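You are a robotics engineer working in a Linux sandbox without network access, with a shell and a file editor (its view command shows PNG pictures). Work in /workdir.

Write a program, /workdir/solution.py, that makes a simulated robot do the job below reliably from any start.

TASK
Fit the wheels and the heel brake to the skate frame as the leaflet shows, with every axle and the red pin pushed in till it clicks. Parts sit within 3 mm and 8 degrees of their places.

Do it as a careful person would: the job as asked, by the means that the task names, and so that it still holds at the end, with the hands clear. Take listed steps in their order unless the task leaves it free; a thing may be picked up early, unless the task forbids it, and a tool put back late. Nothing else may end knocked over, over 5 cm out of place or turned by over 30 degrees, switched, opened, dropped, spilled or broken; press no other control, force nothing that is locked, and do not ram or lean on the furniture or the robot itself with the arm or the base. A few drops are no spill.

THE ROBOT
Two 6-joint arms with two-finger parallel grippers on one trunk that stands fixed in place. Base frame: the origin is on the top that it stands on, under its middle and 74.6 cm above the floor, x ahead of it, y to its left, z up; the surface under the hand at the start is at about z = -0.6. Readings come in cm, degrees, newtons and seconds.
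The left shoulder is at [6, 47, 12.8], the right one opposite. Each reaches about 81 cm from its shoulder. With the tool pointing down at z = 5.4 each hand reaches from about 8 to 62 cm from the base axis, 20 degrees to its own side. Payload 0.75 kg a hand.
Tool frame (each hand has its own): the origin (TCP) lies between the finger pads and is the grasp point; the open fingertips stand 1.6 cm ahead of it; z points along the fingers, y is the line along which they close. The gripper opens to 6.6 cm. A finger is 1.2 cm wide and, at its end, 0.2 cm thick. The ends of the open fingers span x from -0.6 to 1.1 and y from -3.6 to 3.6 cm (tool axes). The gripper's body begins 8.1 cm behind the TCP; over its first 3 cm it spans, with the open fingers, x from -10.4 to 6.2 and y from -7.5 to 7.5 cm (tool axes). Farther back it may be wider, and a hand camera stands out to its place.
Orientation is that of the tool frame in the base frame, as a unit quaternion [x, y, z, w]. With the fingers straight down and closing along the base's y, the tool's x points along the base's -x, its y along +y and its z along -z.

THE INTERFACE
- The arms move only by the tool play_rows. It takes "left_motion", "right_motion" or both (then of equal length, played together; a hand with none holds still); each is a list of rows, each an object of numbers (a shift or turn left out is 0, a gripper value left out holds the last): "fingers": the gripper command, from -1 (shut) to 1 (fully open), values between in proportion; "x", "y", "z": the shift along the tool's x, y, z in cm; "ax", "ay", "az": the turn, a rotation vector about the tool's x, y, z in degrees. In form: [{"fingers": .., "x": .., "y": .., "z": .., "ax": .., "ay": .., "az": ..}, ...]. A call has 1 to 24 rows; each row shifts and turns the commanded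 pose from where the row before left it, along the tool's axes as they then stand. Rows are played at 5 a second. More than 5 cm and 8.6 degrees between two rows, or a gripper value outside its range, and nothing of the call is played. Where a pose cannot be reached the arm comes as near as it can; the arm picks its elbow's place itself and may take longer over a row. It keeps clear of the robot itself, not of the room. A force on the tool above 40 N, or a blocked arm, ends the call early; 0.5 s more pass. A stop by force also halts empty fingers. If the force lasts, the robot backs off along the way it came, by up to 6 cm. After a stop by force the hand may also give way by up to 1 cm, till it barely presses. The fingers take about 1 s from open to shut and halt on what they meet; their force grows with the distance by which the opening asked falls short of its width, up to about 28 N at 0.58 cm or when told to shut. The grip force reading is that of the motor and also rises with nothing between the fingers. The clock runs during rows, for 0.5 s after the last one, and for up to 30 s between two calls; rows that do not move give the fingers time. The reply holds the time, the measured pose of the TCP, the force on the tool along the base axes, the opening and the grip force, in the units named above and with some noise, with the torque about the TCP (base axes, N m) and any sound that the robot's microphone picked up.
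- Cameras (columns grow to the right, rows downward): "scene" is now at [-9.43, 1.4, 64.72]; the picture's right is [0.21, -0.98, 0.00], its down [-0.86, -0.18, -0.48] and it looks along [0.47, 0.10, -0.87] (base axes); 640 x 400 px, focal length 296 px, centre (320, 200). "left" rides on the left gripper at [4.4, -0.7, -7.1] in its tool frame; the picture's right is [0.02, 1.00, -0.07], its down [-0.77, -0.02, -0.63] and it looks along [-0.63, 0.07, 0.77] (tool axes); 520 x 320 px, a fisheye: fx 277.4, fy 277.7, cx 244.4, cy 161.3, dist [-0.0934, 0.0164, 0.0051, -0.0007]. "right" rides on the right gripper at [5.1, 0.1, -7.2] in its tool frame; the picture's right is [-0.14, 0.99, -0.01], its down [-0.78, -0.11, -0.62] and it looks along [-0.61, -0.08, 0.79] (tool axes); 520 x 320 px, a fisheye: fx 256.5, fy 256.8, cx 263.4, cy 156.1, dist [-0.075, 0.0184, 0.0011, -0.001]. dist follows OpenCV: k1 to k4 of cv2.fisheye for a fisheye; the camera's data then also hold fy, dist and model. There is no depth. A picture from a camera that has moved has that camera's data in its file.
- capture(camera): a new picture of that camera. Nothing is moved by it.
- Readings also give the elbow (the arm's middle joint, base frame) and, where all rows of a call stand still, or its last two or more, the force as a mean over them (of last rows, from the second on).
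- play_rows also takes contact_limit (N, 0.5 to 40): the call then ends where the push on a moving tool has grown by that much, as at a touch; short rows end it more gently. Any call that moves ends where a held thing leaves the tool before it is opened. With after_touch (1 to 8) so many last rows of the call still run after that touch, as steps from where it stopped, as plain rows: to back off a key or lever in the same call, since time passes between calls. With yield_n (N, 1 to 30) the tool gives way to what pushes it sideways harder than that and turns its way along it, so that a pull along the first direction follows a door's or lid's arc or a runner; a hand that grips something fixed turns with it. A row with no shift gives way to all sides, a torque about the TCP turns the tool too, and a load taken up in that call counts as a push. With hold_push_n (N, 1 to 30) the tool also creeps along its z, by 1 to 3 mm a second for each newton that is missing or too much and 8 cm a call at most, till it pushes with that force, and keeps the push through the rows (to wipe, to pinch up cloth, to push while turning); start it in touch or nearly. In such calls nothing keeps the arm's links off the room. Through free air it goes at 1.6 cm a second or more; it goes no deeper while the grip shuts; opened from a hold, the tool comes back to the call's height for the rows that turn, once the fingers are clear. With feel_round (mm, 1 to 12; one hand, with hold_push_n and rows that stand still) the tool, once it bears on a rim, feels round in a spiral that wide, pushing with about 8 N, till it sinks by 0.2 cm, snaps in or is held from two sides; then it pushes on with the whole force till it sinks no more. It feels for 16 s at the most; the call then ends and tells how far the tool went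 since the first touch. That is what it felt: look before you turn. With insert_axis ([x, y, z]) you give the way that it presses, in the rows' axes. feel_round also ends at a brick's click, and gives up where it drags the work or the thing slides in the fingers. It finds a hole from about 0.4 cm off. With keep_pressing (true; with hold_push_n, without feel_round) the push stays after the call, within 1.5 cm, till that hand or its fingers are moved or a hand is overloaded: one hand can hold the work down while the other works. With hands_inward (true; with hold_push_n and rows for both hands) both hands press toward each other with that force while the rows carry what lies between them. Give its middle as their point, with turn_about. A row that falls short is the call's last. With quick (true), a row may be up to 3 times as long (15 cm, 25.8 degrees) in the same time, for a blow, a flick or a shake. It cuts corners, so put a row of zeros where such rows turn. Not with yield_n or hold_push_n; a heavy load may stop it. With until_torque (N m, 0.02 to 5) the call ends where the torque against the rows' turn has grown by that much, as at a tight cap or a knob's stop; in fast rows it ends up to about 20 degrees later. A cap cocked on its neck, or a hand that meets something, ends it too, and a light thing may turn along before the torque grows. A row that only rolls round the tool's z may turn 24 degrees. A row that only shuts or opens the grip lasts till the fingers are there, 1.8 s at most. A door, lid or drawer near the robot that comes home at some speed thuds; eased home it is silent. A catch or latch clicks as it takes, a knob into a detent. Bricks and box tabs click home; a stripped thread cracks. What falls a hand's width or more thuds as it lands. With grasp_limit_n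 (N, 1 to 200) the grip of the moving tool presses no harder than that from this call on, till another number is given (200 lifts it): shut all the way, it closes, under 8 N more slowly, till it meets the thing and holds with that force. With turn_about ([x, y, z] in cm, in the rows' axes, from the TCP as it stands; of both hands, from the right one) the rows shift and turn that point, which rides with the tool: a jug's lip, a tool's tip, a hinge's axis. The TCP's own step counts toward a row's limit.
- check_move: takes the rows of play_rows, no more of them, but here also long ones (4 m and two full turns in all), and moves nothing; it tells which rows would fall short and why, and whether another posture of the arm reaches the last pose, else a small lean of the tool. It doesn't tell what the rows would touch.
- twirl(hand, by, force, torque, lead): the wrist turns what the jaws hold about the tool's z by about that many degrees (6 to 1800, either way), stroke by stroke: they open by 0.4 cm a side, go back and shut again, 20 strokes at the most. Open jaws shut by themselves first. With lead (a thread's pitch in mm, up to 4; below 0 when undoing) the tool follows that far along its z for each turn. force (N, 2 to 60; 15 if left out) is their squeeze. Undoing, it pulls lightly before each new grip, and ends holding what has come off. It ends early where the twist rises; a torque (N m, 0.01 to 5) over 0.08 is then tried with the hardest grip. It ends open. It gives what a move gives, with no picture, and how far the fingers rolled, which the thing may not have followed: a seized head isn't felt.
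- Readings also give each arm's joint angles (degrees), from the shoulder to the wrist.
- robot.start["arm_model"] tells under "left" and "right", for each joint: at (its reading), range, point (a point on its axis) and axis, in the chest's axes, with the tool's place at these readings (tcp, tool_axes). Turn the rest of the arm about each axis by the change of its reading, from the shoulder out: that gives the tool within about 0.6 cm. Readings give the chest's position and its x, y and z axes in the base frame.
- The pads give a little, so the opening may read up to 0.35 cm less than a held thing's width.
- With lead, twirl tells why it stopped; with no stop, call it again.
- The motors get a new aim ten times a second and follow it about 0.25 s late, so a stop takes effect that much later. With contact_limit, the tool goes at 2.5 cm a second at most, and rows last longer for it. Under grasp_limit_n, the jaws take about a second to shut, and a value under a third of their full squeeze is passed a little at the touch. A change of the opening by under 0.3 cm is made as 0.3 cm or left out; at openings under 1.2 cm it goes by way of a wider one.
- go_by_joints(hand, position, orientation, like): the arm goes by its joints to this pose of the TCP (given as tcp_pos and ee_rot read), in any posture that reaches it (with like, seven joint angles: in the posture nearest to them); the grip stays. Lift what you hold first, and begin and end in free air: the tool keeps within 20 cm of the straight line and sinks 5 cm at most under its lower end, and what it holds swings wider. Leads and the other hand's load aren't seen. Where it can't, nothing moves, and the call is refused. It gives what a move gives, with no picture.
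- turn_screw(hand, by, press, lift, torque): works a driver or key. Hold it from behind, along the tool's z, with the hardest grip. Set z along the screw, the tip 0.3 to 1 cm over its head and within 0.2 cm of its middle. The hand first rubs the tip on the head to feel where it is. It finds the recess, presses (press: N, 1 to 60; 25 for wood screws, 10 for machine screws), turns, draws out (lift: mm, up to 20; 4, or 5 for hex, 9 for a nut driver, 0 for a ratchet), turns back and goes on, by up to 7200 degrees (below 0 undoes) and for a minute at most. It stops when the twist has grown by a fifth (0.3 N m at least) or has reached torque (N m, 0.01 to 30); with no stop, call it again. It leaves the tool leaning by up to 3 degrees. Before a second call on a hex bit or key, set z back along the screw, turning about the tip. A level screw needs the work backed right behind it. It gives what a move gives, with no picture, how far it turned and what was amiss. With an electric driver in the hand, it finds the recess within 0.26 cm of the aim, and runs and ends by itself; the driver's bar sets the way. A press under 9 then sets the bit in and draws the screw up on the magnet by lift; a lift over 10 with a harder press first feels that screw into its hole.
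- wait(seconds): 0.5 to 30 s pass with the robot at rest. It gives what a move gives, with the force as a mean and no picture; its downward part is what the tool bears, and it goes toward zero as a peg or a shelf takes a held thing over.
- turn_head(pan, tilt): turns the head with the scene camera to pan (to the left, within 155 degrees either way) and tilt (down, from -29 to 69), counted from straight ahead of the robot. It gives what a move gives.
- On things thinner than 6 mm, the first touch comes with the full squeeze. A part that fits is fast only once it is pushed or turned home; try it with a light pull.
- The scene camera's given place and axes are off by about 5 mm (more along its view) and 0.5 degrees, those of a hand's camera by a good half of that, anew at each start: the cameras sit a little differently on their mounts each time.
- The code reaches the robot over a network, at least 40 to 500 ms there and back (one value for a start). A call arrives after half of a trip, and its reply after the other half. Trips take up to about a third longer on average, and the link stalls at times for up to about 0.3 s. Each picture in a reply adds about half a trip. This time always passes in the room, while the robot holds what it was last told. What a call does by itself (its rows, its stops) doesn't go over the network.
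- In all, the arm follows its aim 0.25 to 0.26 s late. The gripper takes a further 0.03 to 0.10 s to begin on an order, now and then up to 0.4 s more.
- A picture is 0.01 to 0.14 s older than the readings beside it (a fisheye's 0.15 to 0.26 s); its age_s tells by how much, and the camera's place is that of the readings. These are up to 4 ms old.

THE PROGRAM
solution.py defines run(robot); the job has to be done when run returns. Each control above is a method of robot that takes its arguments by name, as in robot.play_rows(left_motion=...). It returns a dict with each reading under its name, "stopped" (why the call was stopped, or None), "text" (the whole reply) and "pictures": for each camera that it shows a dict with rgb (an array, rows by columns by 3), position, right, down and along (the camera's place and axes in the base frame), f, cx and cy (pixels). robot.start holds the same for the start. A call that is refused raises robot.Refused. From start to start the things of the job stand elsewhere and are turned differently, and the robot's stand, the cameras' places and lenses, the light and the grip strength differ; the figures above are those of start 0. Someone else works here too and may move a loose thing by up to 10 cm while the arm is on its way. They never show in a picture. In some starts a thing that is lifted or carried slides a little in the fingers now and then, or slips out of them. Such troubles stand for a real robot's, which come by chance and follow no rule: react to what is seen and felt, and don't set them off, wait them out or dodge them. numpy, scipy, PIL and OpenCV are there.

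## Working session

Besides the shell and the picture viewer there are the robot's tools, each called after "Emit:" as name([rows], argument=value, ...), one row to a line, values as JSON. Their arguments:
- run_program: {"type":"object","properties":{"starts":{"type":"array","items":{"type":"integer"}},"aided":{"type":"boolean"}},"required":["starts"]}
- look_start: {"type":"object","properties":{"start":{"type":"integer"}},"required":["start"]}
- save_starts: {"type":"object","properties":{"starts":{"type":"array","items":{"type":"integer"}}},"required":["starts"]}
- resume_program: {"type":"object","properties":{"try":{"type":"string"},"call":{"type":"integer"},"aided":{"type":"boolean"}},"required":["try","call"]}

Start 0 reads:
time_s: 0.0
left_tcp_pos: [32.0, 15.0, 23.53]
left_ee_rot: [0.003, 1.0, 0.009, -0.007]
left_force: [0.5, -0.8, -0.5]
left_ft_torque: [0.0, 0.01, 0.0]
left_finger_gap: 6.59
left_gripper_force: 0.1
left_joint angles: [50.9, 11.4, 0.0, 73.9, 0.1, 96.0, 50.5]
left_elbow: [13.39, 37.91, 40.99]
right_tcp_pos: [33.23, -11.51, 23.41]
right_ee_rot: [-0.005, 1.0, -0.009, -0.007]
right_force: [0.3, -0.3, 0.9]
right_ft_torque: [0.04, 0.02, 0.03]
right_finger_gap: 6.59
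right_gripper_force: 0.0
right_joint angles: [52.5, 19.2, 0.0, 62.8, 0.1, 99.4, 51.9]
right_elbow: [15.39, -34.71, 39.18]
chest position: [0.0, -0.0, 12.8]
chest axes: [[1.0, 0.0, 0.0], [0.0, 1.0, 0.0], [0.0, 0.0, 1.0]]
head pan, tilt: [12.1, 61.0]
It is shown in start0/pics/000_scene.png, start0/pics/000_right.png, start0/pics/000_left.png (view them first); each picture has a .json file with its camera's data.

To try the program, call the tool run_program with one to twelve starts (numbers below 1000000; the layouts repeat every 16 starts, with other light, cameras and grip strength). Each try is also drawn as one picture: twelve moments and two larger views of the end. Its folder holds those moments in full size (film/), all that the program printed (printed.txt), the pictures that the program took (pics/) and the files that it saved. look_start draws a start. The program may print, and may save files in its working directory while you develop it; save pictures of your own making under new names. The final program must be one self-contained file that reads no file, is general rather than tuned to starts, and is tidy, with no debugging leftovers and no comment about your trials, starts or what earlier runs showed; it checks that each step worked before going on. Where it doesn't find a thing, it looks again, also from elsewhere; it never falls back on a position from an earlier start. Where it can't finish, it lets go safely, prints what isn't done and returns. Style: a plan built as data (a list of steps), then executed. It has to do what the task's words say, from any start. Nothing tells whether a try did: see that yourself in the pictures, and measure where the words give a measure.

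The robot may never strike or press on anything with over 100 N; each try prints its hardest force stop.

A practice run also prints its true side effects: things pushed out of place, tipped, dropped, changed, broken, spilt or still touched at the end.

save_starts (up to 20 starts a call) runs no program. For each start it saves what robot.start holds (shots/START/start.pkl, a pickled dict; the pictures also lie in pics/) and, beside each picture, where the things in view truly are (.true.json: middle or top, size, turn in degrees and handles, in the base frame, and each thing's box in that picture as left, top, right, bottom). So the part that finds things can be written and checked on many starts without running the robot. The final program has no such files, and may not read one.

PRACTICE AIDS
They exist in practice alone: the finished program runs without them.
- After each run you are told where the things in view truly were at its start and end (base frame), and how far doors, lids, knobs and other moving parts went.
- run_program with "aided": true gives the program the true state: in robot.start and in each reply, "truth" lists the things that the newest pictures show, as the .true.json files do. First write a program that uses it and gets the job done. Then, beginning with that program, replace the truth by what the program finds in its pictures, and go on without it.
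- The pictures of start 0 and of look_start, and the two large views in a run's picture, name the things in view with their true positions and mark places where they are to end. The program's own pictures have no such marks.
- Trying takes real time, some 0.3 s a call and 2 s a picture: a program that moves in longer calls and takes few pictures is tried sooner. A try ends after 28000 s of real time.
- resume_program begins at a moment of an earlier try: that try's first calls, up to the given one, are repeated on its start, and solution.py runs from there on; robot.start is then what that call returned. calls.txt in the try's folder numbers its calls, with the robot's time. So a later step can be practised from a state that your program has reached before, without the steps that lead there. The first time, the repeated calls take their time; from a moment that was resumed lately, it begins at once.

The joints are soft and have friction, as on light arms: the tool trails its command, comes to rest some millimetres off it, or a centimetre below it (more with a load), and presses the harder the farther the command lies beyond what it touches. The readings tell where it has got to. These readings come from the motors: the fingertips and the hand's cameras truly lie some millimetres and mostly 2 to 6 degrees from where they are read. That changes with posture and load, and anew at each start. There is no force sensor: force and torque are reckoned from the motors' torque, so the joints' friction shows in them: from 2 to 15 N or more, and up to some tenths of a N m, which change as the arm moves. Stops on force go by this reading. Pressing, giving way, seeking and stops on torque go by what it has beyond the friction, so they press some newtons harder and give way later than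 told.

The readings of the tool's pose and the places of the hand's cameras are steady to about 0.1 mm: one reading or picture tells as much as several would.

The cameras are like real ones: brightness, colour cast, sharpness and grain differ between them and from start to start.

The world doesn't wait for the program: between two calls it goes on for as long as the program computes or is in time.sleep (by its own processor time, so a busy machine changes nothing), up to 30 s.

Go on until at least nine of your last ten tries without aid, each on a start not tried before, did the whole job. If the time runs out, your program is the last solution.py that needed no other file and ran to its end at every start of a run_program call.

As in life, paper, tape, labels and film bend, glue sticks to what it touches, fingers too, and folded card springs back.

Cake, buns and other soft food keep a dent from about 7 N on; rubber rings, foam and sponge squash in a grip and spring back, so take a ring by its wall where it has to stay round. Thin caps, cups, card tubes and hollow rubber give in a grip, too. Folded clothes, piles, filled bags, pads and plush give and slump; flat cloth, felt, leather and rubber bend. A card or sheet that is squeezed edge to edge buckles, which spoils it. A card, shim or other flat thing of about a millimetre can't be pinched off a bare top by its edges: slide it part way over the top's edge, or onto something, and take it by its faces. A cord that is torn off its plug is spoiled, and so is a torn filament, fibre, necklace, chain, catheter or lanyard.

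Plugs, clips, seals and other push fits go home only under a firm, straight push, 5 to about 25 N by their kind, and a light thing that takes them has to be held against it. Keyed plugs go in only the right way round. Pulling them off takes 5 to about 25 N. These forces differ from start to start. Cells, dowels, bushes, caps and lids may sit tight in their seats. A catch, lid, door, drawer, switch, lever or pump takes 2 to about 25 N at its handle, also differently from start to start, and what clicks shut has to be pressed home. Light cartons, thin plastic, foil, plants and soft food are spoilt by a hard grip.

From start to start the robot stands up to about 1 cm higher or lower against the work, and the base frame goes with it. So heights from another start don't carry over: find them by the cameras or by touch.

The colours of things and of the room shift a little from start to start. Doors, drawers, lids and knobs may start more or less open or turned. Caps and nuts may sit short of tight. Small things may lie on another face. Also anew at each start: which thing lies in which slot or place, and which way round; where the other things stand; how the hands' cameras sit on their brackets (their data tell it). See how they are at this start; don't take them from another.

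```bash
cd /workdir; ls -laR . | head -50; cat start0/pics/*.json; nproc; free -g; python3 -c "import cv2,numpy,scipy,sys;print(cv2.__version__,numpy.__version__,scipy.__version__,sys.version)"; pip list 2>/dev/null
```

```text
.:
total 16
drwxr-xr-x  4 agent agent 4096 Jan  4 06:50 .
drwxr-xr-x 22 root  root  4096 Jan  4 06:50 ..
drwxr-xr-x  2 agent agent 4096 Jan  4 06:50 pics
drwxr-xr-x  3 agent agent 4096 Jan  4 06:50 start0

./pics:
total 8
drwxr-xr-x 2 agent agent 4096 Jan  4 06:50 .
drwxr-xr-x 4 agent agent 4096 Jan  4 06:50 ..

./start0:
total 12
drwxr-xr-x 3 agent agent 4096 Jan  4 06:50 .
drwxr-xr-x 4 agent agent 4096 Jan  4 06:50 ..
drwxr-xr-x 2 agent agent 4096 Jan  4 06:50 pics

./start0/pics:
total 828
drwxr-xr-x 2 agent agent   4096 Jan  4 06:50 .
drwxr-xr-x 3 agent agent   4096 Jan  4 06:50 ..
-rw-r--r-- 1 agent agent    273 Jan  1  1970 000_left.json
-rw-r--r-- 1 agent agent 222990 Jan  1  1970 000_left.png
-rw-r--r-- 1 agent agent    270 Jan  1  1970 000_right.json
-rw-r--r-- 1 agent agent 220827 Jan  1  1970 000_right.png
-rw-r--r-- 1 agent agent    192 Jan  1  1970 000_scene.json
-rw-r--r-- 1 agent agent 379723 Jan  1  1970 000_scene.png
{"position": [27.56, 14.26, 30.62], "right": [-0.0165, 0.9963, 0.0839], "down": [0.7801, -0.0396, 0.6244], "along": [0.6255, 0.0758, -0.7766], "f": 277.4, "cx": 244.4, "cy": 161.3, "fy": 277.7, "dist": [-0.0934, 0.0164, 0.0051, -0.0007], "model": "fisheye", "age_s": 0.237}{"position": [28.36, -11.29, 30.62], "right": [0.128, 0.9917, -0.0105], "down": [0.7859, -0.095, 0.611], "along": [0.6049, -0.0864, -0.7916], "f": 256.5, "cx": 263.4, "cy": 156.1, "fy": 256.8, "dist": [-0.075, 0.0184, 0.0011, -0.001], "model": "fisheye", "age_s": 0.233}{"position": [-9.43, 1.4, 64.72], "right": [0.2097, -0.9778, 0.0], "down": [-0.8554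, -0.1834, -0.4844], "along": [0.4737, 0.1016, -0.8748], "f": 296.5, "cx": 320.0, "cy": 200.0, "age_s": 0.05}2
               total        used        free      shared  buff/cache   available
Mem:               3           0           3           0           0           3
Swap:              0           0           0
4.12.0 2.3.5 1.16.1 3.13.15 (main, Aug  5 2026, 12:25:43) [GCC 15.3.0]
```

View /workdir/start0/pics/000_scene.png

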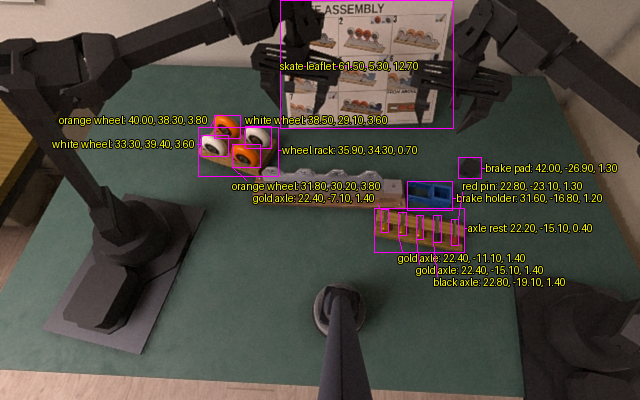

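View /workdir/start0/pics/000_right.png

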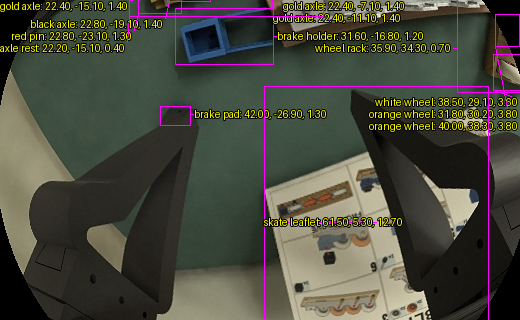

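View /workdir/start0/pics/000_left.png

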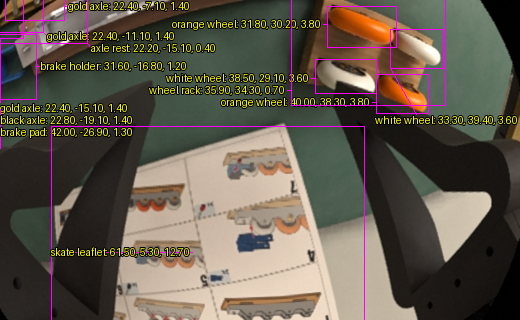

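Emit:
save_starts(starts=[0,1,2,3,4,5,6,7,8,9,10,11,12,13,14,15])

```text
shots/0: start.pkl, pics/000_scene.true.json, pics/000_right.true.json, pics/000_left.true.json
shots/1: start.pkl, pics/000_scene.true.json, pics/000_right.true.json, pics/000_left.true.json
shots/2: start.pkl, pics/000_scene.true.json, pics/000_right.true.json, pics/000_left.true.json
shots/3: start.pkl, pics/000_scene.true.json, pics/000_right.true.json, pics/000_left.true.json
shots/4: start.pkl, pics/000_scene.true.json, pics/000_right.true.json, pics/000_left.true.json
shots/5: start.pkl, pics/000_scene.true.json, pics/000_right.true.json, pics/000_left.true.json
shots/6: start.pkl, pics/000_scene.true.json, pics/000_right.true.json, pics/000_left.true.json
shots/7: start.pkl, pics/000_scene.true.json, pics/000_right.true.json, pics/000_left.true.json
shots/8: start.pkl, pics/000_scene.true.json, pics/000_right.true.json, pics/000_left.true.json
shots/9: start.pkl, pics/000_scene.true.json, pics/000_right.true.json, pics/000_left.true.json
shots/10: start.pkl, pics/000_scene.true.json, pics/000_right.true.json, pics/000_left.true.json
shots/11: start.pkl, pics/000_scene.true.json, pics/000_right.true.json, pics/000_left.true.json
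shots/12: start.pkl, pics/000_scene.true.json, pics/000_right.true.json, pics/000_left.true.json
shots/13: start.pkl, pics/000_scene.true.json, pics/000_right.true.json, pics/000_left.true.json
shots/14: start.pkl, pics/000_scene.true.json, pics/000_right.true.json, pics/000_left.true.json
shots/15: start.pkl, pics/000_scene.true.json, pics/000_right.true.json, pics/000_left.true.json
```

```bash
cd /workdir; ls -R shots | head -40; cat shots/0/pics/*scene.true.json
```

```text
shots:
0
1
10
11
12
13
14
15
2
3
4
5
6
7
8
9

shots/0:
pics
start.pkl

shots/0/pics:
000_left.json
000_left.png
000_left.true.json
000_right.json
000_right.png
000_right.true.json
000_scene.json
000_scene.png
000_scene.true.json

shots/1:
pics
start.pkl

shots/1/pics:
000_left.json
000_left.png
{"time_s": 0.0, "things": [{"name": "white wheel", "centre": [38.5, 29.1, 3.6], "size": [7.2, 7.2, 3.0], "yaw": 81.0, "tilt": 90, "foot_top_z": [-0.5, 7.6], "box": [245, 126, 271, 148]}, {"name": "orange wheel", "centre": [31.8, 30.2, 3.8], "size": [7.6, 7.6, 3.0], "yaw": 81.0, "tilt": 90, "foot_top_z": [-0.3, 7.9], "box": [232, 144, 260, 167]}, {"name": "orange wheel", "centre": [40.0, 38.3, 3.8], "size": [7.6, 7.6, 3.0], "yaw": -100.0, "tilt": 90, "foot_top_z": [-0.1, 7.7], "box": [214, 115, 240, 138]}, {"name": "white wheel", "centre": [33.3, 39.4, 3.6], "size": [7.2, 7.2, 3.0], "yaw": 81.0, "tilt": 90, "foot_top_z": [-0.5, 7.6], "box": [201, 135, 228, 156]}, {"name": "brake holder", "centre": [31.6, -16.8, 1.2], "size": [9.9, 3.7, 4.6], "yaw": -91.0, "tilt": 90, "foot_top_z": [-0.6, 3.1], "box": [407, 181, 452, 210]}, {"name": "brake pad", "centre": [42.0, -26.9, 1.3], "size": [3.6, 3.8, 3.0], "yaw": -109.0, "tilt": 90, "foot_top_z": [-0.6, 3.2], "box": [458, 157, 481, 178]}, {"name": "gold axle", "centre":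 [22.4, -7.1, 1.4], "size": [1.6, 1.6, 5.7], "yaw": -90.0, "tilt": 90, "foot_top_z": [0.6, 2.2], "box": [381, 209, 388, 232]}, {"name": "gold axle", "centre": [22.4, -11.1, 1.4], "size": [1.6, 1.6, 5.7], "yaw": -90.0, "tilt": 90, "foot_top_z": [0.6, 2.2], "box": [398, 212, 406, 235]}, {"name": "gold axle", "centre": [22.4, -15.1, 1.4], "size": [1.6, 1.6, 5.7], "yaw": -90.0, "tilt": 90, "foot_top_z": [0.6, 2.2], "box": [416, 215, 423, 239]}, {"name": "black axle", "centre": [22.8, -19.1, 1.4], "size": [1.6, 1.6, 6.4], "yaw": -90.0, "tilt": 90, "foot_top_z": [0.6, 2.2], "box": [433, 215, 441, 242]}, {"name": "red pin", "centre": [22.8, -23.1, 1.3], "size": [1.4, 1.4, 6.4], "yaw": -90.0, "tilt": 90, "foot_top_z": [0.6, 2.0], "box": [451, 219, 458, 245]}, {"name": "axle rest", "centre": [22.2, -15.1, 0.4], "size": [20.0, 7.0, 2.1], "yaw": -90.0, "tilt": 0, "foot_top_z": [-0.6, 1.5], "box": [374, 208, 464, 252]}, {"name": "wheel rack", "centre": [35.9, 34.3, 0.7], "size": [18.0, 11.2, 2.6], "yaw": -99.0, "tilt": 0, "foot_top_z": [-0.6, 2.0], "box": [198, 127, 278, 176]}, {"name": "skate leaflet", "centre": [61.5, 5.3, 12.7], "size": [42.0, 19.3, 26.5], "yaw": -75.0, "tilt": 0, "foot_top_z": [-0.6, 25.9], "box": [280, 0, 453, 128]}]}
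```

```bash
cd /workdir; python3 -c "
import json,pickle
for s in range(16):
    t=json.load(open(f'shots/{s}/pics/000_scene.true.json'))
    print('--',s)
    for x in t['things']: print('  ',x['name'],x['centre'],x['size'],x['yaw'],x['tilt'],x['foot_top_z'], {k:v for k,v in x.items() if k not in ('name','centre','size','yaw','tilt','foot_top_z','box')} or '')
d=pickle.load(open('shots/0/start.pkl','rb'))
for k,v in d.items():
    if k!='pictures': print(k,v)
print({k:{a:(b if a!='rgb' else b.shape) for a,b in v.items()} for k,v in d['pictures'].items()})
"
python3 -c "
import cv2,numpy as np
for g in range(4):
    ims=[cv2.imread(f'/workdir/shots/{s}/pics/000_scene.png') for s in range(4*g,4*g+4)]
    m=np.vstack([np.hstack(ims[:2]),np.hstack(ims[2:])])
    cv2.imwrite(f'/tmp/m{g}.png',cv2.resize(m,None,fx=1.5,fy=1.5,interpolation=cv2.INTER_CUBIC))
"
```

```text
-- 0
   white wheel [38.5, 29.1, 3.6] [7.2, 7.2, 3.0] 81.0 90 [-0.5, 7.6] 
   orange wheel [31.8, 30.2, 3.8] [7.6, 7.6, 3.0] 81.0 90 [-0.3, 7.9] 
   orange wheel [40.0, 38.3, 3.8] [7.6, 7.6, 3.0] -100.0 90 [-0.1, 7.7] 
   white wheel [33.3, 39.4, 3.6] [7.2, 7.2, 3.0] 81.0 90 [-0.5, 7.6] 
   brake holder [31.6, -16.8, 1.2] [9.9, 3.7, 4.6] -91.0 90 [-0.6, 3.1] 
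   brake pad [42.0, -26.9, 1.3] [3.6, 3.8, 3.0] -109.0 90 [-0.6, 3.2] 
   gold axle [22.4, -7.1, 1.4] [1.6, 1.6, 5.7] -90.0 90 [0.6, 2.2] 
   gold axle [22.4, -11.1, 1.4] [1.6, 1.6, 5.7] -90.0 90 [0.6, 2.2] 
   gold axle [22.4, -15.1, 1.4] [1.6, 1.6, 5.7] -90.0 90 [0.6, 2.2] 
   black axle [22.8, -19.1, 1.4] [1.6, 1.6, 6.4] -90.0 90 [0.6, 2.2] 
   red pin [22.8, -23.1, 1.3] [1.4, 1.4, 6.4] -90.0 90 [0.6, 2.0] 
   axle rest [22.2, -15.1, 0.4] [20.0, 7.0, 2.1] -90.0 0 [-0.6, 1.5] 
   wheel rack [35.9, 34.3, 0.7] [18.0, 11.2, 2.6] -99.0 0 [-0.6, 2.0] 
   skate leaflet [61.5, 5.3, 12.7] [42.0, 19.3, 26.5] -75.0 0 [-0.6, 25.9] 
-- 1
   white wheel [34.8, 31.4, 3.3] [7.2, 7.2, 3.0] 58.0 90 [-0.7, 7.4] 
   orange wheel [29.0, 35.0, 3.6] [7.6, 7.6, 3.0] 58.0 90 [-0.5, 7.6] 
   orange wheel [39.7, 39.2, 3.6] [7.6, 7.6, 3.0] -122.0 90 [-0.3, 7.4] 
   white wheel [33.9, 42.8, 3.3] [7.2, 7.2, 3.0] 58.0 90 [-0.7, 7.4] 
   brake holder [36.0, -21.9, 1.0] [9.9, 3.7, 4.6] -100.0 90 [-0.8, 2.9] 
   brake pad [47.1, -17.1, 1.1] [3.6, 3.8, 3.0] -69.0 90 [-0.8, 3.0] 
   gold axle [24.4, -21.0, 1.2] [1.6, 1.6, 5.7] -118.0 90 [0.4, 2.0] 
   gold axle [22.5, -24.6, 1.2] [1.6, 1.6, 5.7] -118.0 90 [0.4, 2.0] 
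   gold axle [20.6, -28.1, 1.2] [1.6, 1.6, 5.7] -118.0 90 [0.4, 2.0] 
   black axle [19.0, -31.8, 1.2] [1.6, 1.6, 6.4] -118.0 90 [0.4, 2.0] 
   red pin [17.2, -35.3, 1.1] [1.4, 1.4, 6.4] -118.0 90 [0.4, 1.8] 
   skate leaflet [60.2, 7.9, 12.4] [42.0, 19.3, 26.5] -81.0 0 [-0.8, 25.7] 
   axle rest [20.4, -28.0, 0.2] [20.0, 7.0, 2.1] -118.0 0 [-0.8, 1.3] 
   wheel rack [34.4, 37.1, 0.5] [18.0, 11.2, 2.6] -122.0 0 [-0.8, 1.8] 
-- 2
   white wheel [47.8, 18.5, 3.7] [7.2, 7.2, 3.0] 58.0 90 [-0.3, 7.7] 
   orange wheel [42.2, 22.2, 3.9] [7.6, 7.6, 3.0] -122.0 90 [0.0, 7.8] 
   orange wheel [52.7, 26.2, 3.9] [7.6, 7.6, 3.0] 58.0 90 [-0.2, 8.0] 
   white wheel [47.0, 29.9, 3.7] [7.2, 7.2, 3.0] 58.0 90 [-0.3, 7.7] 
   brake holder [29.2, -24.9, 1.4] [9.9, 3.7, 4.6] -138.0 90 [-0.5, 3.2] 
   brake pad [27.5, -36.7, 1.4] [3.6, 3.8, 3.0] -106.0 90 [-0.5, 3.3] 
   gold axle [12.6, -7.9, 1.5] [1.6, 1.6, 5.7] -108.0 90 [0.7, 2.3] 
   gold axle [11.4, -11.7, 1.5] [1.6, 1.6, 5.7] -108.0 90 [0.7, 2.3] 
   gold axle [10.1, -15.5, 1.5] [1.6, 1.6, 5.7] -108.0 90 [0.7, 2.3] 
   black axle [9.2, -19.4, 1.5] [1.6, 1.6, 6.4] -108.0 90 [0.7, 2.3] 
   red pin [8.0, -23.2, 1.4] [1.4, 1.4, 6.4] -108.0 90 [0.7, 2.1] 
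   skate leaflet [51.8, -11.7, 12.8] [42.0, 19.3, 26.5] -114.0 0 [-0.5, 26.1] 
   wheel rack [47.4, 24.2, 0.8] [18.0, 11.2, 2.6] -122.0 0 [-0.5, 2.1] 
   axle rest [9.9, -15.4, 0.6] [20.0, 7.0, 2.1] -108.0 0 [-0.5, 1.6] 
-- 3
   white wheel [26.7, 52.8, 4.2] [7.2, 7.2, 3.0] 119.0 90 [0.1, 8.2] 
   orange wheel [20.8, 49.4, 4.4] [7.6, 7.6, 3.0] 119.0 90 [0.3, 8.5] 
   orange wheel [22.3, 60.8, 4.4] [7.6, 7.6, 3.0] 119.0 90 [0.3, 8.5] 
   white wheel [16.3, 57.6, 4.2] [7.2, 7.2, 3.0] 119.0 90 [0.1, 8.2] 
   brake holder [35.8, -9.1, 1.8] [9.9, 3.7, 4.6] -78.0 90 [0.0, 3.7] 
   brake pad [46.9, -2.2, 1.9] [3.6, 3.8, 3.0] -63.0 90 [0.0, 3.8] 
   gold axle [19.8, -20.2, 2.0] [1.6, 1.6, 5.7] -96.0 90 [1.2, 2.8] 
   gold axle [20.6, -8.3, 2.0] [1.6, 1.6, 5.7] -96.0 90 [1.2, 2.8] 
   gold axle [19.8, -16.2, 2.0] [1.6, 1.6, 5.7] -96.0 90 [1.2, 2.8] 
   black axle [20.2, -12.2, 2.0] [1.6, 1.6, 6.4] -96.0 90 [1.2, 2.8] 
   red pin [19.4, -24.2, 1.9] [1.4, 1.4, 6.4] -96.0 90 [1.2, 2.6] 
   skate leaflet [44.1, 23.7, 13.3] [42.0, 19.3, 26.5] -85.0 0 [0.0, 26.5] 
   axle rest [19.6, -16.2, 1.0] [20.0, 7.0, 2.1] -96.0 0 [0.0, 2.1] 
   wheel rack [21.5, 55.2, 1.3] [18.0, 11.2, 2.6] -61.0 0 [0.0, 2.6] 
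-- 4
   white wheel [28.0, 27.2, 4.1] [7.2, 7.2, 3.0] 103.0 90 [0.0, 8.1] 
   orange wheel [21.4, 25.6, 4.3] [7.6, 7.6, 3.0] 103.0 90 [0.2, 8.4] 
   orange wheel [26.0, 36.1, 4.3] [7.6, 7.6, 3.0] 103.0 90 [0.2, 8.4] 
   white wheel [19.3, 34.9, 4.1] [7.2, 7.2, 3.0] -77.0 90 [0.3, 7.9] 
   brake holder [35.5, -24.4, 1.8] [9.9, 3.7, 4.6] -114.0 90 [-0.1, 3.6] 
   brake pad [51.7, -30.7, 1.8] [3.6, 3.8, 3.0] -94.0 90 [-0.1, 3.7] 
   gold axle [23.6, -24.6, 1.9] [1.6, 1.6, 5.7] -73.0 90 [1.1, 2.7] 
   gold axle [24.7, -28.5, 1.9] [1.6, 1.6, 5.7] -73.0 90 [1.1, 2.7] 
   gold axle [25.9, -32.3, 1.9] [1.6, 1.6, 5.7] -73.0 90 [1.1, 2.7] 
   black axle [27.4, -36.0, 1.9] [1.6, 1.6, 6.4] -73.0 90 [1.1, 2.7] 
   red pin [28.5, -39.9, 1.8] [1.4, 1.4, 6.4] -73.0 90 [1.1, 2.5] 
   skate leaflet [58.2, -0.1, 13.2] [42.0, 19.3, 26.5] -92.0 0 [-0.1, 26.4] 
   axle rest [25.6, -32.4, 1.0] [20.0, 7.0, 2.1] -73.0 0 [-0.1, 2.0] 
   wheel rack [23.7, 31.0, 1.2] [18.0, 11.2, 2.6] -77.0 0 [-0.1, 2.5] 
-- 5
   white wheel [32.1, 37.5, 3.3] [7.2, 7.2, 3.0] 46.0 90 [-0.8, 7.3] 
   orange wheel [27.1, 42.1, 3.5] [7.6, 7.6, 3.0] 47.0 90 [-0.6, 7.6] 
   orange wheel [38.3, 44.2, 3.5] [7.6, 7.6, 3.0] 47.0 90 [-0.6, 7.6] 
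   white wheel [33.4, 48.9, 3.3] [7.2, 7.2, 3.0] 47.0 90 [-0.8, 7.3] 
   brake holder [29.1, -26.1, 1.0] [9.9, 3.7, 4.6] -88.0 90 [-0.9, 2.8] 
   brake pad [31.4, -17.0, 1.0] [3.6, 3.8, 3.0] -91.0 90 [-0.9, 2.9] 
   gold axle [14.1, -13.9, 1.1] [1.6, 1.6, 5.7] -76.0 90 [0.3, 1.9] 
   gold axle [15.1, -17.8, 1.1] [1.6, 1.6, 5.7] -76.0 90 [0.3, 1.9] 
   gold axle [17.3, -25.5, 1.1] [1.6, 1.6, 5.7] -76.0 90 [0.3, 1.9] 
   black axle [16.0, -21.7, 1.1] [1.6, 1.6, 6.4] -75.0 90 [0.3, 1.9] 
   red pin [18.3, -29.4, 1.0] [1.4, 1.4, 6.4] -76.0 90 [0.3, 1.7] 
   axle rest [15.8, -21.8, 0.2] [20.0, 7.0, 2.1] -76.0 0 [-0.9, 1.2] 
   skate leaflet [62.1, 1.3, 12.4] [42.0, 19.3, 26.5] -112.0 0 [-0.9, 25.6] 
   wheel rack [32.8, 43.2, 0.4] [18.0, 11.2, 2.6] -133.0 0 [-0.9, 1.7] 
-- 6
   white wheel [26.9, 46.1, 4.1] [7.2, 7.2, 3.0] 74.0 90 [0.1, 8.2] 
   orange wheel [20.3, 47.9, 4.3] [7.6, 7.6, 3.0] 74.0 90 [0.3, 8.4] 
   orange wheel [29.3, 54.9, 4.3] [7.6, 7.6, 3.0] 74.0 90 [0.3, 8.4] 
   white wheel [22.8, 56.8, 4.1] [7.2, 7.2, 3.0] 74.0 90 [0.1, 8.2] 
   brake holder [38.5, -11.3, 1.8] [9.9, 3.7, 4.6] -66.0 90 [-0.1, 3.6] 
   brake pad [31.1, -7.3, 1.8] [3.6, 3.8, 3.0] -88.0 90 [-0.1, 3.7] 
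   gold axle [23.8, -14.1, 1.9] [1.6, 1.6, 5.7] -87.0 90 [1.1, 2.7] 
   gold axle [24.0, -18.1, 1.9] [1.6, 1.6, 5.7] -87.0 90 [1.1, 2.7] 
   gold axle [24.2, -22.1, 1.9] [1.6, 1.6, 5.7] -87.0 90 [1.1, 2.7] 
   black axle [24.8, -26.1, 1.9] [1.6, 1.6, 6.4] -87.0 90 [1.1, 2.7] 
   red pin [25.0, -30.1, 1.8] [1.4, 1.4, 6.4] -87.0 90 [1.1, 2.5] 
   skate leaflet [55.9, 7.7, 13.2] [42.0, 19.3, 26.5] -81.0 0 [-0.1, 26.5] 
   axle rest [24.0, -22.1, 1.0] [20.0, 7.0, 2.1] -87.0 0 [-0.1, 2.0] 
   wheel rack [24.9, 51.5, 1.2] [18.0, 11.2, 2.6] -106.0 0 [-0.1, 2.5] 
-- 7
   white wheel [51.6, 31.7, 4.1] [7.2, 7.2, 3.0] 95.0 90 [0.0, 8.1] 
   orange wheel [44.8, 31.0, 4.3] [7.6, 7.6, 3.0] 95.0 90 [0.2, 8.4] 
   orange wheel [50.8, 40.8, 4.3] [7.6, 7.6, 3.0] 95.0 90 [0.2, 8.4] 
   white wheel [44.0, 40.3, 4.1] [7.2, 7.2, 3.0] 95.0 90 [0.0, 8.1] 
   brake holder [40.8, -13.5, 1.8] [9.9, 3.7, 4.6] -130.0 90 [-0.1, 3.6] 
   brake pad [36.8, -27.4, 1.8] [3.6, 3.8, 3.0] -142.0 90 [-0.1, 3.7] 
   gold axle [18.4, -13.8, 1.9] [1.6, 1.6, 5.7] -127.0 90 [1.1, 2.7] 
   gold axle [16.0, -17.0, 1.9] [1.6, 1.6, 5.7] -127.0 90 [1.1, 2.7] 
   gold axle [13.5, -20.2, 1.9] [1.6, 1.6, 5.7] -127.0 90 [1.1, 2.7] 
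   black axle [11.4, -23.6, 1.9] [1.6, 1.6, 6.4] -127.0 90 [1.1, 2.7] 
   red pin [9.0, -26.8, 1.8] [1.4, 1.4, 6.4] -127.0 90 [1.1, 2.5] 
   axle rest [13.4, -20.0, 1.0] [20.0, 7.0, 2.1] -127.0 0 [-0.1, 2.0] 
   wheel rack [47.8, 36.0, 1.2] [18.0, 11.2, 2.6] -85.0 0 [-0.1, 2.5] 
   skate leaflet [63.0, 2.9, 13.2] [42.0, 19.3, 26.5] -97.0 0 [-0.1, 26.4] 
-- 8
   white wheel [41.4, 31.6, 3.2] [7.2, 7.2, 3.0] 79.0 90 [-0.8, 7.3] 
   orange wheel [34.7, 32.7, 3.5] [7.6, 7.6, 3.0] 79.0 90 [-0.6, 7.5] 
   orange wheel [43.0, 40.6, 3.5] [7.6, 7.6, 3.0] 79.0 90 [-0.6, 7.5] 
   white wheel [36.4, 41.9, 3.2] [7.2, 7.2, 3.0] 79.0 90 [-0.8, 7.3] 
   brake holder [35.3, -29.9, 0.9] [9.9, 3.7, 4.6] -106.0 90 [-0.9, 2.8] 
   brake pad [55.0, -27.1, 1.0] [3.6, 3.8, 3.0] -101.0 90 [-0.9, 2.9] 
   gold axle [10.6, -15.2, 1.1] [1.6, 1.6, 5.7] -78.0 90 [0.3, 1.9] 
   gold axle [11.5, -19.1, 1.1] [1.6, 1.6, 5.7] -78.0 90 [0.3, 1.9] 
   gold axle [12.4, -23.0, 1.1] [1.6, 1.6, 5.7] -78.0 90 [0.3, 1.9] 
   black axle [13.6, -26.8, 1.1] [1.6, 1.6, 6.4] -78.0 90 [0.3, 1.9] 
   red pin [14.4, -30.7, 1.0] [1.4, 1.4, 6.4] -78.0 90 [0.3, 1.7] 
   axle rest [12.1, -23.0, 0.1] [20.0, 7.0, 2.1] -78.0 0 [-0.9, 1.2] 
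   skate leaflet [61.0, 3.2, 12.3] [42.0, 19.3, 26.5] -104.0 0 [-0.9, 25.6] 
   wheel rack [38.9, 36.8, 0.4] [18.0, 11.2, 2.6] -101.0 0 [-0.9, 1.7] 
-- 9
   white wheel [35.8, 23.8, 3.8] [7.2, 7.2, 3.0] 89.0 90 [-0.3, 7.8] 
   orange wheel [29.0, 23.8, 4.0] [7.6, 7.6, 3.0] 89.0 90 [-0.1, 8.0] 
   orange wheel [36.0, 33.1, 4.0] [7.6, 7.6, 3.0] -91.0 90 [0.1, 7.9] 
   white wheel [29.2, 33.1, 3.8] [7.2, 7.2, 3.0] 89.0 90 [-0.3, 7.8] 
   brake holder [55.7, -23.1, 1.4] [9.9, 3.7, 4.6] -37.0 90 [-0.4, 3.3] 
   brake pad [55.2, -37.4, 1.5] [3.6, 3.8, 3.0] -89.0 90 [-0.4, 3.4] 
   gold axle [19.0, -23.0, 1.6] [1.6, 1.6, 5.7] -49.0 90 [0.8, 2.4] 
   gold axle [21.6, -26.0, 1.6] [1.6, 1.6, 5.7] -49.0 90 [0.8, 2.4] 
   gold axle [24.2, -29.1, 1.6] [1.6, 1.6, 5.7] -49.0 90 [0.8, 2.4] 
   black axle [27.1, -31.9, 1.6] [1.6, 1.6, 6.4] -49.0 90 [0.8, 2.4] 
   red pin [29.7, -34.9, 1.5] [1.4, 1.4, 6.4] -49.0 90 [0.8, 2.2] 
   axle rest [24.0, -29.2, 0.6] [20.0, 7.0, 2.1] -49.0 0 [-0.4, 1.7] 
   wheel rack [32.5, 28.5, 0.9] [18.0, 11.2, 2.6] -91.0 0 [-0.4, 2.2] 
   skate leaflet [61.9, 7.4, 12.8] [42.0, 19.3, 26.5] -77.0 0 [-0.4, 26.1] 
-- 10
   white wheel [32.9, 31.2, 3.4] [7.2, 7.2, 3.0] 115.0 90 [-0.7, 7.4] 
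   orange wheel [26.8, 28.3, 3.6] [7.6, 7.6, 3.0] 115.0 90 [-0.5, 7.7] 
   orange wheel [29.1, 39.5, 3.6] [7.6, 7.6, 3.0] 115.0 90 [-0.5, 7.7] 
   white wheel [22.9, 36.8, 3.4] [7.2, 7.2, 3.0] 115.0 90 [-0.7, 7.4] 
   brake holder [39.0, -24.6, 1.0] [9.9, 3.7, 4.6] -60.0 90 [-0.8, 2.9] 
   brake pad [52.1, -29.2, 1.1] [3.6, 3.8, 3.0] -92.0 90 [-0.8, 3.0] 
   gold axle [23.5, -22.6, 1.2] [1.6, 1.6, 5.7] -85.0 90 [0.4, 2.0] 
   gold axle [23.8, -26.5, 1.2] [1.6, 1.6, 5.7] -85.0 90 [0.4, 2.0] 
   gold axle [24.2, -30.5, 1.2] [1.6, 1.6, 5.7] -85.0 90 [0.4, 2.0] 
   black axle [24.8, -34.5, 1.2] [1.6, 1.6, 6.4] -85.0 90 [0.4, 2.0] 
   red pin [25.2, -38.5, 1.1] [1.4, 1.4, 6.4] -85.0 90 [0.4, 1.8] 
   axle rest [23.9, -30.6, 0.2] [20.0, 7.0, 2.1] -85.0 0 [-0.8, 1.3] 
   wheel rack [27.9, 34.0, 0.5] [18.0, 11.2, 2.6] -65.0 0 [-0.8, 1.8] 
   skate leaflet [62.9, 3.1, 12.4] [42.0, 19.3, 26.5] -65.0 0 [-0.8, 25.7] 
-- 11
   white wheel [27.3, 44.0, 3.2] [7.2, 7.2, 3.0] 101.0 90 [-0.9, 7.2] 
   orange wheel [20.7, 42.6, 3.4] [7.6, 7.6, 3.0] 101.0 90 [-0.7, 7.5] 
   orange wheel [25.6, 53.0, 3.4] [7.6, 7.6, 3.0] 101.0 90 [-0.7, 7.5] 
   white wheel [18.9, 51.7, 3.2] [7.2, 7.2, 3.0] 101.0 90 [-0.9, 7.2] 
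   brake holder [37.8, -21.2, 0.9] [9.9, 3.7, 4.6] -113.0 90 [-1.0, 2.7] 
   brake pad [61.2, -12.5, 0.9] [3.6, 3.8, 3.0] -109.0 90 [-1.0, 2.8] 
   gold axle [16.3, -3.0, 1.0] [1.6, 1.6, 5.7] -47.0 90 [0.2, 1.8] 
   gold axle [19.0, -5.9, 1.0] [1.6, 1.6, 5.7] -47.0 90 [0.2, 1.8] 
   gold axle [21.7, -8.8, 1.0] [1.6, 1.6, 5.7] -47.0 90 [0.2, 1.8] 
   black axle [24.7, -11.5, 1.0] [1.6, 1.6, 6.4] -47.0 90 [0.2, 1.8] 
   red pin [27.5, -14.4, 0.9] [1.4, 1.4, 6.4] -47.0 90 [0.2, 1.6] 
   axle rest [21.6, -9.0, 0.1] [20.0, 7.0, 2.1] -47.0 0 [-1.0, 1.1] 
   skate leaflet [52.1, 13.0, 12.3] [42.0, 19.3, 26.5] -91.0 0 [-1.0, 25.5] 
   wheel rack [23.1, 47.9, 0.3] [18.0, 11.2, 2.6] -79.0 0 [-1.0, 1.6] 
-- 12
   white wheel [31.1, 27.8, 3.4] [7.2, 7.2, 3.0] -46.0 90 [-0.4, 7.2] 
   orange wheel [26.3, 23.0, 3.6] [7.6, 7.6, 3.0] -46.0 90 [-0.3, 7.5] 
   orange wheel [24.7, 34.3, 3.6] [7.6, 7.6, 3.0] -46.0 90 [-0.3, 7.5] 
   white wheel [19.8, 29.6, 3.4] [7.2, 7.2, 3.0] -46.0 90 [-0.4, 7.2] 
   brake holder [33.0, -30.6, 1.1] [9.9, 3.7, 4.6] -108.0 90 [-0.8, 2.9] 
   brake pad [47.3, -25.2, 1.1] [3.6, 3.8, 3.0] -43.0 90 [-0.8, 3.0] 
   gold axle [17.4, -25.7, 1.2] [1.6, 1.6, 5.7] -73.0 90 [0.4, 2.0] 
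   gold axle [18.6, -29.5, 1.2] [1.6, 1.6, 5.7] -73.0 90 [0.4, 2.0] 
   gold axle [19.8, -33.3, 1.2] [1.6, 1.6, 5.7] -73.0 90 [0.4, 2.0] 
   black axle [21.3, -37.0, 1.2] [1.6, 1.6, 6.4] -73.0 90 [0.4, 2.0] 
   red pin [22.5, -40.9, 1.1] [1.4, 1.4, 6.4] -73.0 90 [0.4, 1.8] 
   axle rest [19.6, -33.4, 0.3] [20.0, 7.0, 2.1] -73.0 0 [-0.8, 1.3] 
   wheel rack [25.6, 28.5, 0.5] [18.0, 11.2, 2.6] -46.0 0 [-0.8, 1.8] 
   skate leaflet [62.1, -2.5, 12.5] [42.0, 19.3, 26.5] -88.0 0 [-0.8, 25.8] 
-- 13
   white wheel [29.6, 25.3, 3.2] [7.2, 7.2, 3.0] 71.0 90 [-0.8, 7.2] 
   orange wheel [23.1, 27.4, 3.4] [7.6, 7.6, 3.0] 71.0 90 [-0.7, 7.5] 
   orange wheel [32.6, 33.9, 3.4] [7.6, 7.6, 3.0] 71.0 90 [-0.7, 7.5] 
   white wheel [26.2, 36.2, 3.2] [7.2, 7.2, 3.0] 71.0 90 [-0.8, 7.2] 
   brake holder [39.5, -20.9, 0.9] [9.9, 3.7, 4.6] -90.0 90 [-1.0, 2.7] 
   brake pad [46.8, -27.6, 0.9] [3.6, 3.8, 3.0] -104.0 90 [-1.0, 2.8] 
   gold axle [22.0, -10.3, 1.0] [1.6, 1.6, 5.7] -69.0 90 [0.2, 1.8] 
   gold axle [23.4, -14.0, 1.0] [1.6, 1.6, 5.7] -69.0 90 [0.2, 1.8] 
   gold axle [26.6, -21.4, 1.0] [1.6, 1.6, 5.7] -69.0 90 [0.2, 1.8] 
   black axle [24.8, -17.8, 1.0] [1.6, 1.6, 6.4] -69.0 90 [0.2, 1.8] 
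   red pin [28.0, -25.1, 0.9] [1.4, 1.4, 6.4] -69.0 90 [0.2, 1.6] 
   axle rest [24.6, -17.9, 0.1] [20.0, 7.0, 2.1] -69.0 0 [-1.0, 1.1] 
   skate leaflet [55.1, -0.9, 12.3] [42.0, 19.3, 26.5] -95.0 0 [-1.0, 25.6] 
   wheel rack [27.9, 30.8, 0.3] [18.0, 11.2, 2.6] -109.0 0 [-1.0, 1.6] 
-- 14
   white wheel [42.4, 39.9, 4.1] [7.2, 7.2, 3.0] 120.0 90 [0.1, 8.1] 
   orange wheel [36.5, 36.4, 4.3] [7.6, 7.6, 3.0] 120.0 90 [0.2, 8.4] 
   orange wheel [37.7, 47.9, 4.3] [7.6, 7.6, 3.0] -59.0 90 [0.4, 8.3] 
   white wheel [31.9, 44.4, 4.1] [7.2, 7.2, 3.0] 120.0 90 [0.1, 8.1] 
   brake holder [32.5, -15.5, 1.8] [9.9, 3.7, 4.6] -105.0 90 [-0.1, 3.6] 
   brake pad [25.8, -26.9, 1.8] [3.6, 3.8, 3.0] -134.0 90 [-0.1, 3.7] 
   gold axle [10.2, -14.4, 1.9] [1.6, 1.6, 5.7] -112.0 90 [1.1, 2.7] 
   gold axle [8.7, -18.1, 1.9] [1.6, 1.6, 5.7] -112.0 90 [1.1, 2.7] 
   gold axle [7.2, -21.9, 1.9] [1.6, 1.6, 5.7] -112.0 90 [1.1, 2.7] 
   black axle [6.0, -25.7, 1.9] [1.6, 1.6, 6.4] -112.0 90 [1.1, 2.7] 
   red pin [4.5, -29.4, 1.8] [1.4, 1.4, 6.4] -112.0 90 [1.1, 2.5] 
   skate leaflet [57.3, -10.5, 13.2] [42.0, 19.3, 26.5] -88.0 0 [-0.1, 26.5] 
   wheel rack [37.1, 42.2, 1.2] [18.0, 11.2, 2.6] -60.0 0 [-0.1, 2.5] 
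   axle rest [7.0, -21.8, 1.0] [20.0, 7.0, 2.1] -112.0 0 [-0.1, 2.0] 
-- 15
   white wheel [51.2, 27.7, 3.5] [7.2, 7.2, 3.0] 74.0 90 [-0.5, 7.6] 
   orange wheel [44.6, 29.5, 3.8] [7.6, 7.6, 3.0] 74.0 90 [-0.3, 7.8] 
   orange wheel [53.7, 36.5, 3.8] [7.6, 7.6, 3.0] 74.0 90 [-0.3, 7.8] 
   white wheel [47.2, 38.4, 3.5] [7.2, 7.2, 3.0] 74.0 90 [-0.5, 7.6] 
   brake holder [26.9, -16.9, 1.2] [9.9, 3.7, 4.6] -123.0 90 [-0.6, 3.1] 
   brake pad [35.4, -29.5, 1.3] [3.6, 3.8, 3.0] -54.0 90 [-0.6, 3.2] 
   gold axle [5.0, -10.4, 1.4] [1.6, 1.6, 5.7] -62.0 90 [0.6, 2.2] 
   gold axle [11.0, -20.9, 1.4] [1.6, 1.6, 5.7] -62.0 90 [0.6, 2.2] 
   gold axle [8.8, -17.5, 1.4] [1.6, 1.6, 5.7] -62.0 90 [0.6, 2.2] 
   black axle [6.9, -14.0, 1.4] [1.6, 1.6, 6.4] -63.0 90 [0.6, 2.2] 
   red pin [12.9, -24.4, 1.3] [1.4, 1.4, 6.4] -62.0 90 [0.6, 2.0] 
   wheel rack [49.2, 33.1, 0.7] [18.0, 11.2, 2.6] -106.0 0 [-0.6, 2.0] 
   axle rest [8.6, -17.6, 0.4] [20.0, 7.0, 2.1] -62.0 0 [-0.6, 1.5] 
   skate leaflet [64.2, -2.7, 12.6] [42.0, 19.3, 26.5] -103.0 0 [-0.6, 25.9] 
stopped None
text time_s: 0.0
left_tcp_pos: [32.0, 15.0, 23.53]
left_ee_rot: [0.003, 1.0, 0.009, -0.007]
left_force: [0.5, -0.8, -0.5]
left_ft_torque: [0.0, 0.01, 0.0]
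left_finger_gap: 6.59
left_gripper_force: 0.1
left_joint angles: [50.9, 11.4, 0.0, 73.9, 0.1, 96.0, 50.5]
left_elbow: [13.39, 37.91, 40.99]
right_tcp_pos: [33.23, -11.51, 23.41]
right_ee_rot: [-0.005, 1.0, -0.009, -0.007]
right_force: [0.3, -0.3, 0.9]
right_ft_torque: [0.04, 0.02, 0.03]
right_finger_gap: 6.59
right_gripper_force: 0.0
right_joint angles: [52.5, 19.2, 0.0, 62.8, 0.1, 99.4, 51.9]
right_elbow: [15.39, -34.71, 39.18]
chest position: [0.0, -0.0, 12.8]
chest axes: [[1.0, 0.0, 0.0], [0.0, 1.0, 0.0], [0.0, 0.0, 1.0]]
head pan, tilt: [12.1, 61.0]
time_s 0.0
left_tcp_pos [32.0, 15.0, 23.53]
left_ee_rot [0.003, 1.0, 0.009, -0.007]
left_force [0.5, -0.8, -0.5]
left_ft_torque [0.0, 0.01, 0.0]
left_finger_gap 6.59
left_gripper_force 0.1
left_joint angles [50.9, 11.4, 0.0, 73.9, 0.1, 96.0, 50.5]
left_elbow [13.39, 37.91, 40.99]
right_tcp_pos [33.23, -11.51, 23.41]
right_ee_rot [-0.005, 1.0, -0.009, -0.007]
right_force [0.3, -0.3, 0.9]
right_ft_torque [0.04, 0.02, 0.03]
right_finger_gap 6.59
right_gripper_force 0.0
right_joint angles [52.5, 19.2, 0.0, 62.8, 0.1, 99.4, 51.9]
right_elbow [15.39, -34.71, 39.18]
chest position [0.0, -0.0, 12.8]
chest axes [[1.0, 0.0, 0.0], [0.0, 1.0, 0.0], [0.0, 0.0, 1.0]]
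head pan, tilt [12.1, 61.0]
arm_model {'left': {'at': [50.87, 11.42, 0.0, 73.89, 0.08, 96.0, 50.54], 'range': [[-175.0, 175.0], [-104.0, 70.0], [0.0, 0.0], [2.0, 178.0], [-175.0, 175.0], [-105.0, 126.0], [-175.0, 175.0]], 'point': [[6.0, 47.0, -4.8], [6.0, 47.0, 0.0], [6.0, 47.0, 0.0], [13.43, 37.86, 28.23], [26.01, 22.4, 29.87], [32.3, 14.67, 30.69], [32.14, 14.85, 20.21]], 'axis': [[0.0, 0.0, -1.0], [0.7757, 0.6311, 0.0], [0.0, 0.0, 0.0], [0.7757, 0.6311, 0.0], [-0.6289, 0.7731, -0.0818], [0.7758, 0.631, -0.0014], [0.0155, -0.0168, 0.9997]], 'slides': [False, False, False, False, False, False, False], 'tcp': [32.0, 15.01, 10.72], 'tool_axes': [[-0.9999, 0.0049, 0.0147], [0.0052, 0.9998, 0.0167], [-0.0147, 0.0168, -0.9998]]}, 'right': {'at': [52.46, 19.19, 0.0, 62.77, 0.07, 99.36, 51.91], 'range': [[-175.0, 175.0], [-104.0, 70.0], [0.0, 0.0], [2.0, 178.0], [-175.0, 175.0], [-105.0, 126.0], [-175.0, 175.0]], 'point': [[6.0, -47.0, -4.8], [6.0, -47.0, 0.0], [6.0, -47.0, 0.0], [15.44, -34.72, 26.38], [27.5, -19.02, 29.17], [33.54, -11.17, 30.57], [33.38, -11.35, 20.1]], 'axis': [[0.0, 0.0, 1.0], [-0.7929, 0.6093, 0.0], [0.0, 0.0, 0.0], [-0.7929, 0.6093, 0.0], [0.6033, 0.7851, 0.1398], [-0.793, 0.6092, 0.0012], [-0.015, -0.0176, -0.9997]], 'slides': [False, False, False, False, False, False, False], 'tcp': [33.24, -11.52, 10.6], 'tool_axes': [[-0.9999, -0.0089, 0.0144], [-0.0091, 0.9998, -0.0174], [-0.0142, -0.0175, -0.9997]]}}
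{'scene': {'position': array([-9.43,  1.4 , 64.72]), 'right': array([ 0.2097, -0.9778,  0.    ]), 'down': array([-0.8554, -0.1834, -0.4844]), 'along': array([ 0.4737,  0.1016, -0.8748]), 'f': 296.5, 'cx': 320.0, 'cy': 200.0, 'age_s': 0.05, 'rgb': (400, 640, 3)}, 'right': {'position': array([ 28.36, -11.29,  30.62]), 'right': array([ 0.128 ,  0.9917, -0.0105]), 'down': array([ 0.7859, -0.095 ,  0.611 ]), 'along': array([ 0.6049, -0.0864, -0.7916]), 'f': 256.5, 'cx': 263.4, 'cy': 156.1, 'fy': 256.8, 'dist': array([-0.075 ,  0.0184,  0.0011, -0.001 ]), 'model': 'fisheye', 'age_s': 0.233, 'rgb': (320, 520, 3)}, 'left': {'position': array([27.56, 14.26, 30.62]), 'right': array([-0.0165,  0.9963,  0.0839]), 'down': array([ 0.7801, -0.0396,  0.6244]), 'along': array([ 0.6255,  0.0758, -0.7766]), 'f': 277.4, 'cx': 244.4, 'cy': 161.3, 'fy': 277.7, 'dist': array([-0.0934,  0.0164,  0.0051, -0.0007]), 'model': 'fisheye', 'age_s': 0.237, 'rgb': (320, 520, 3)}}
```

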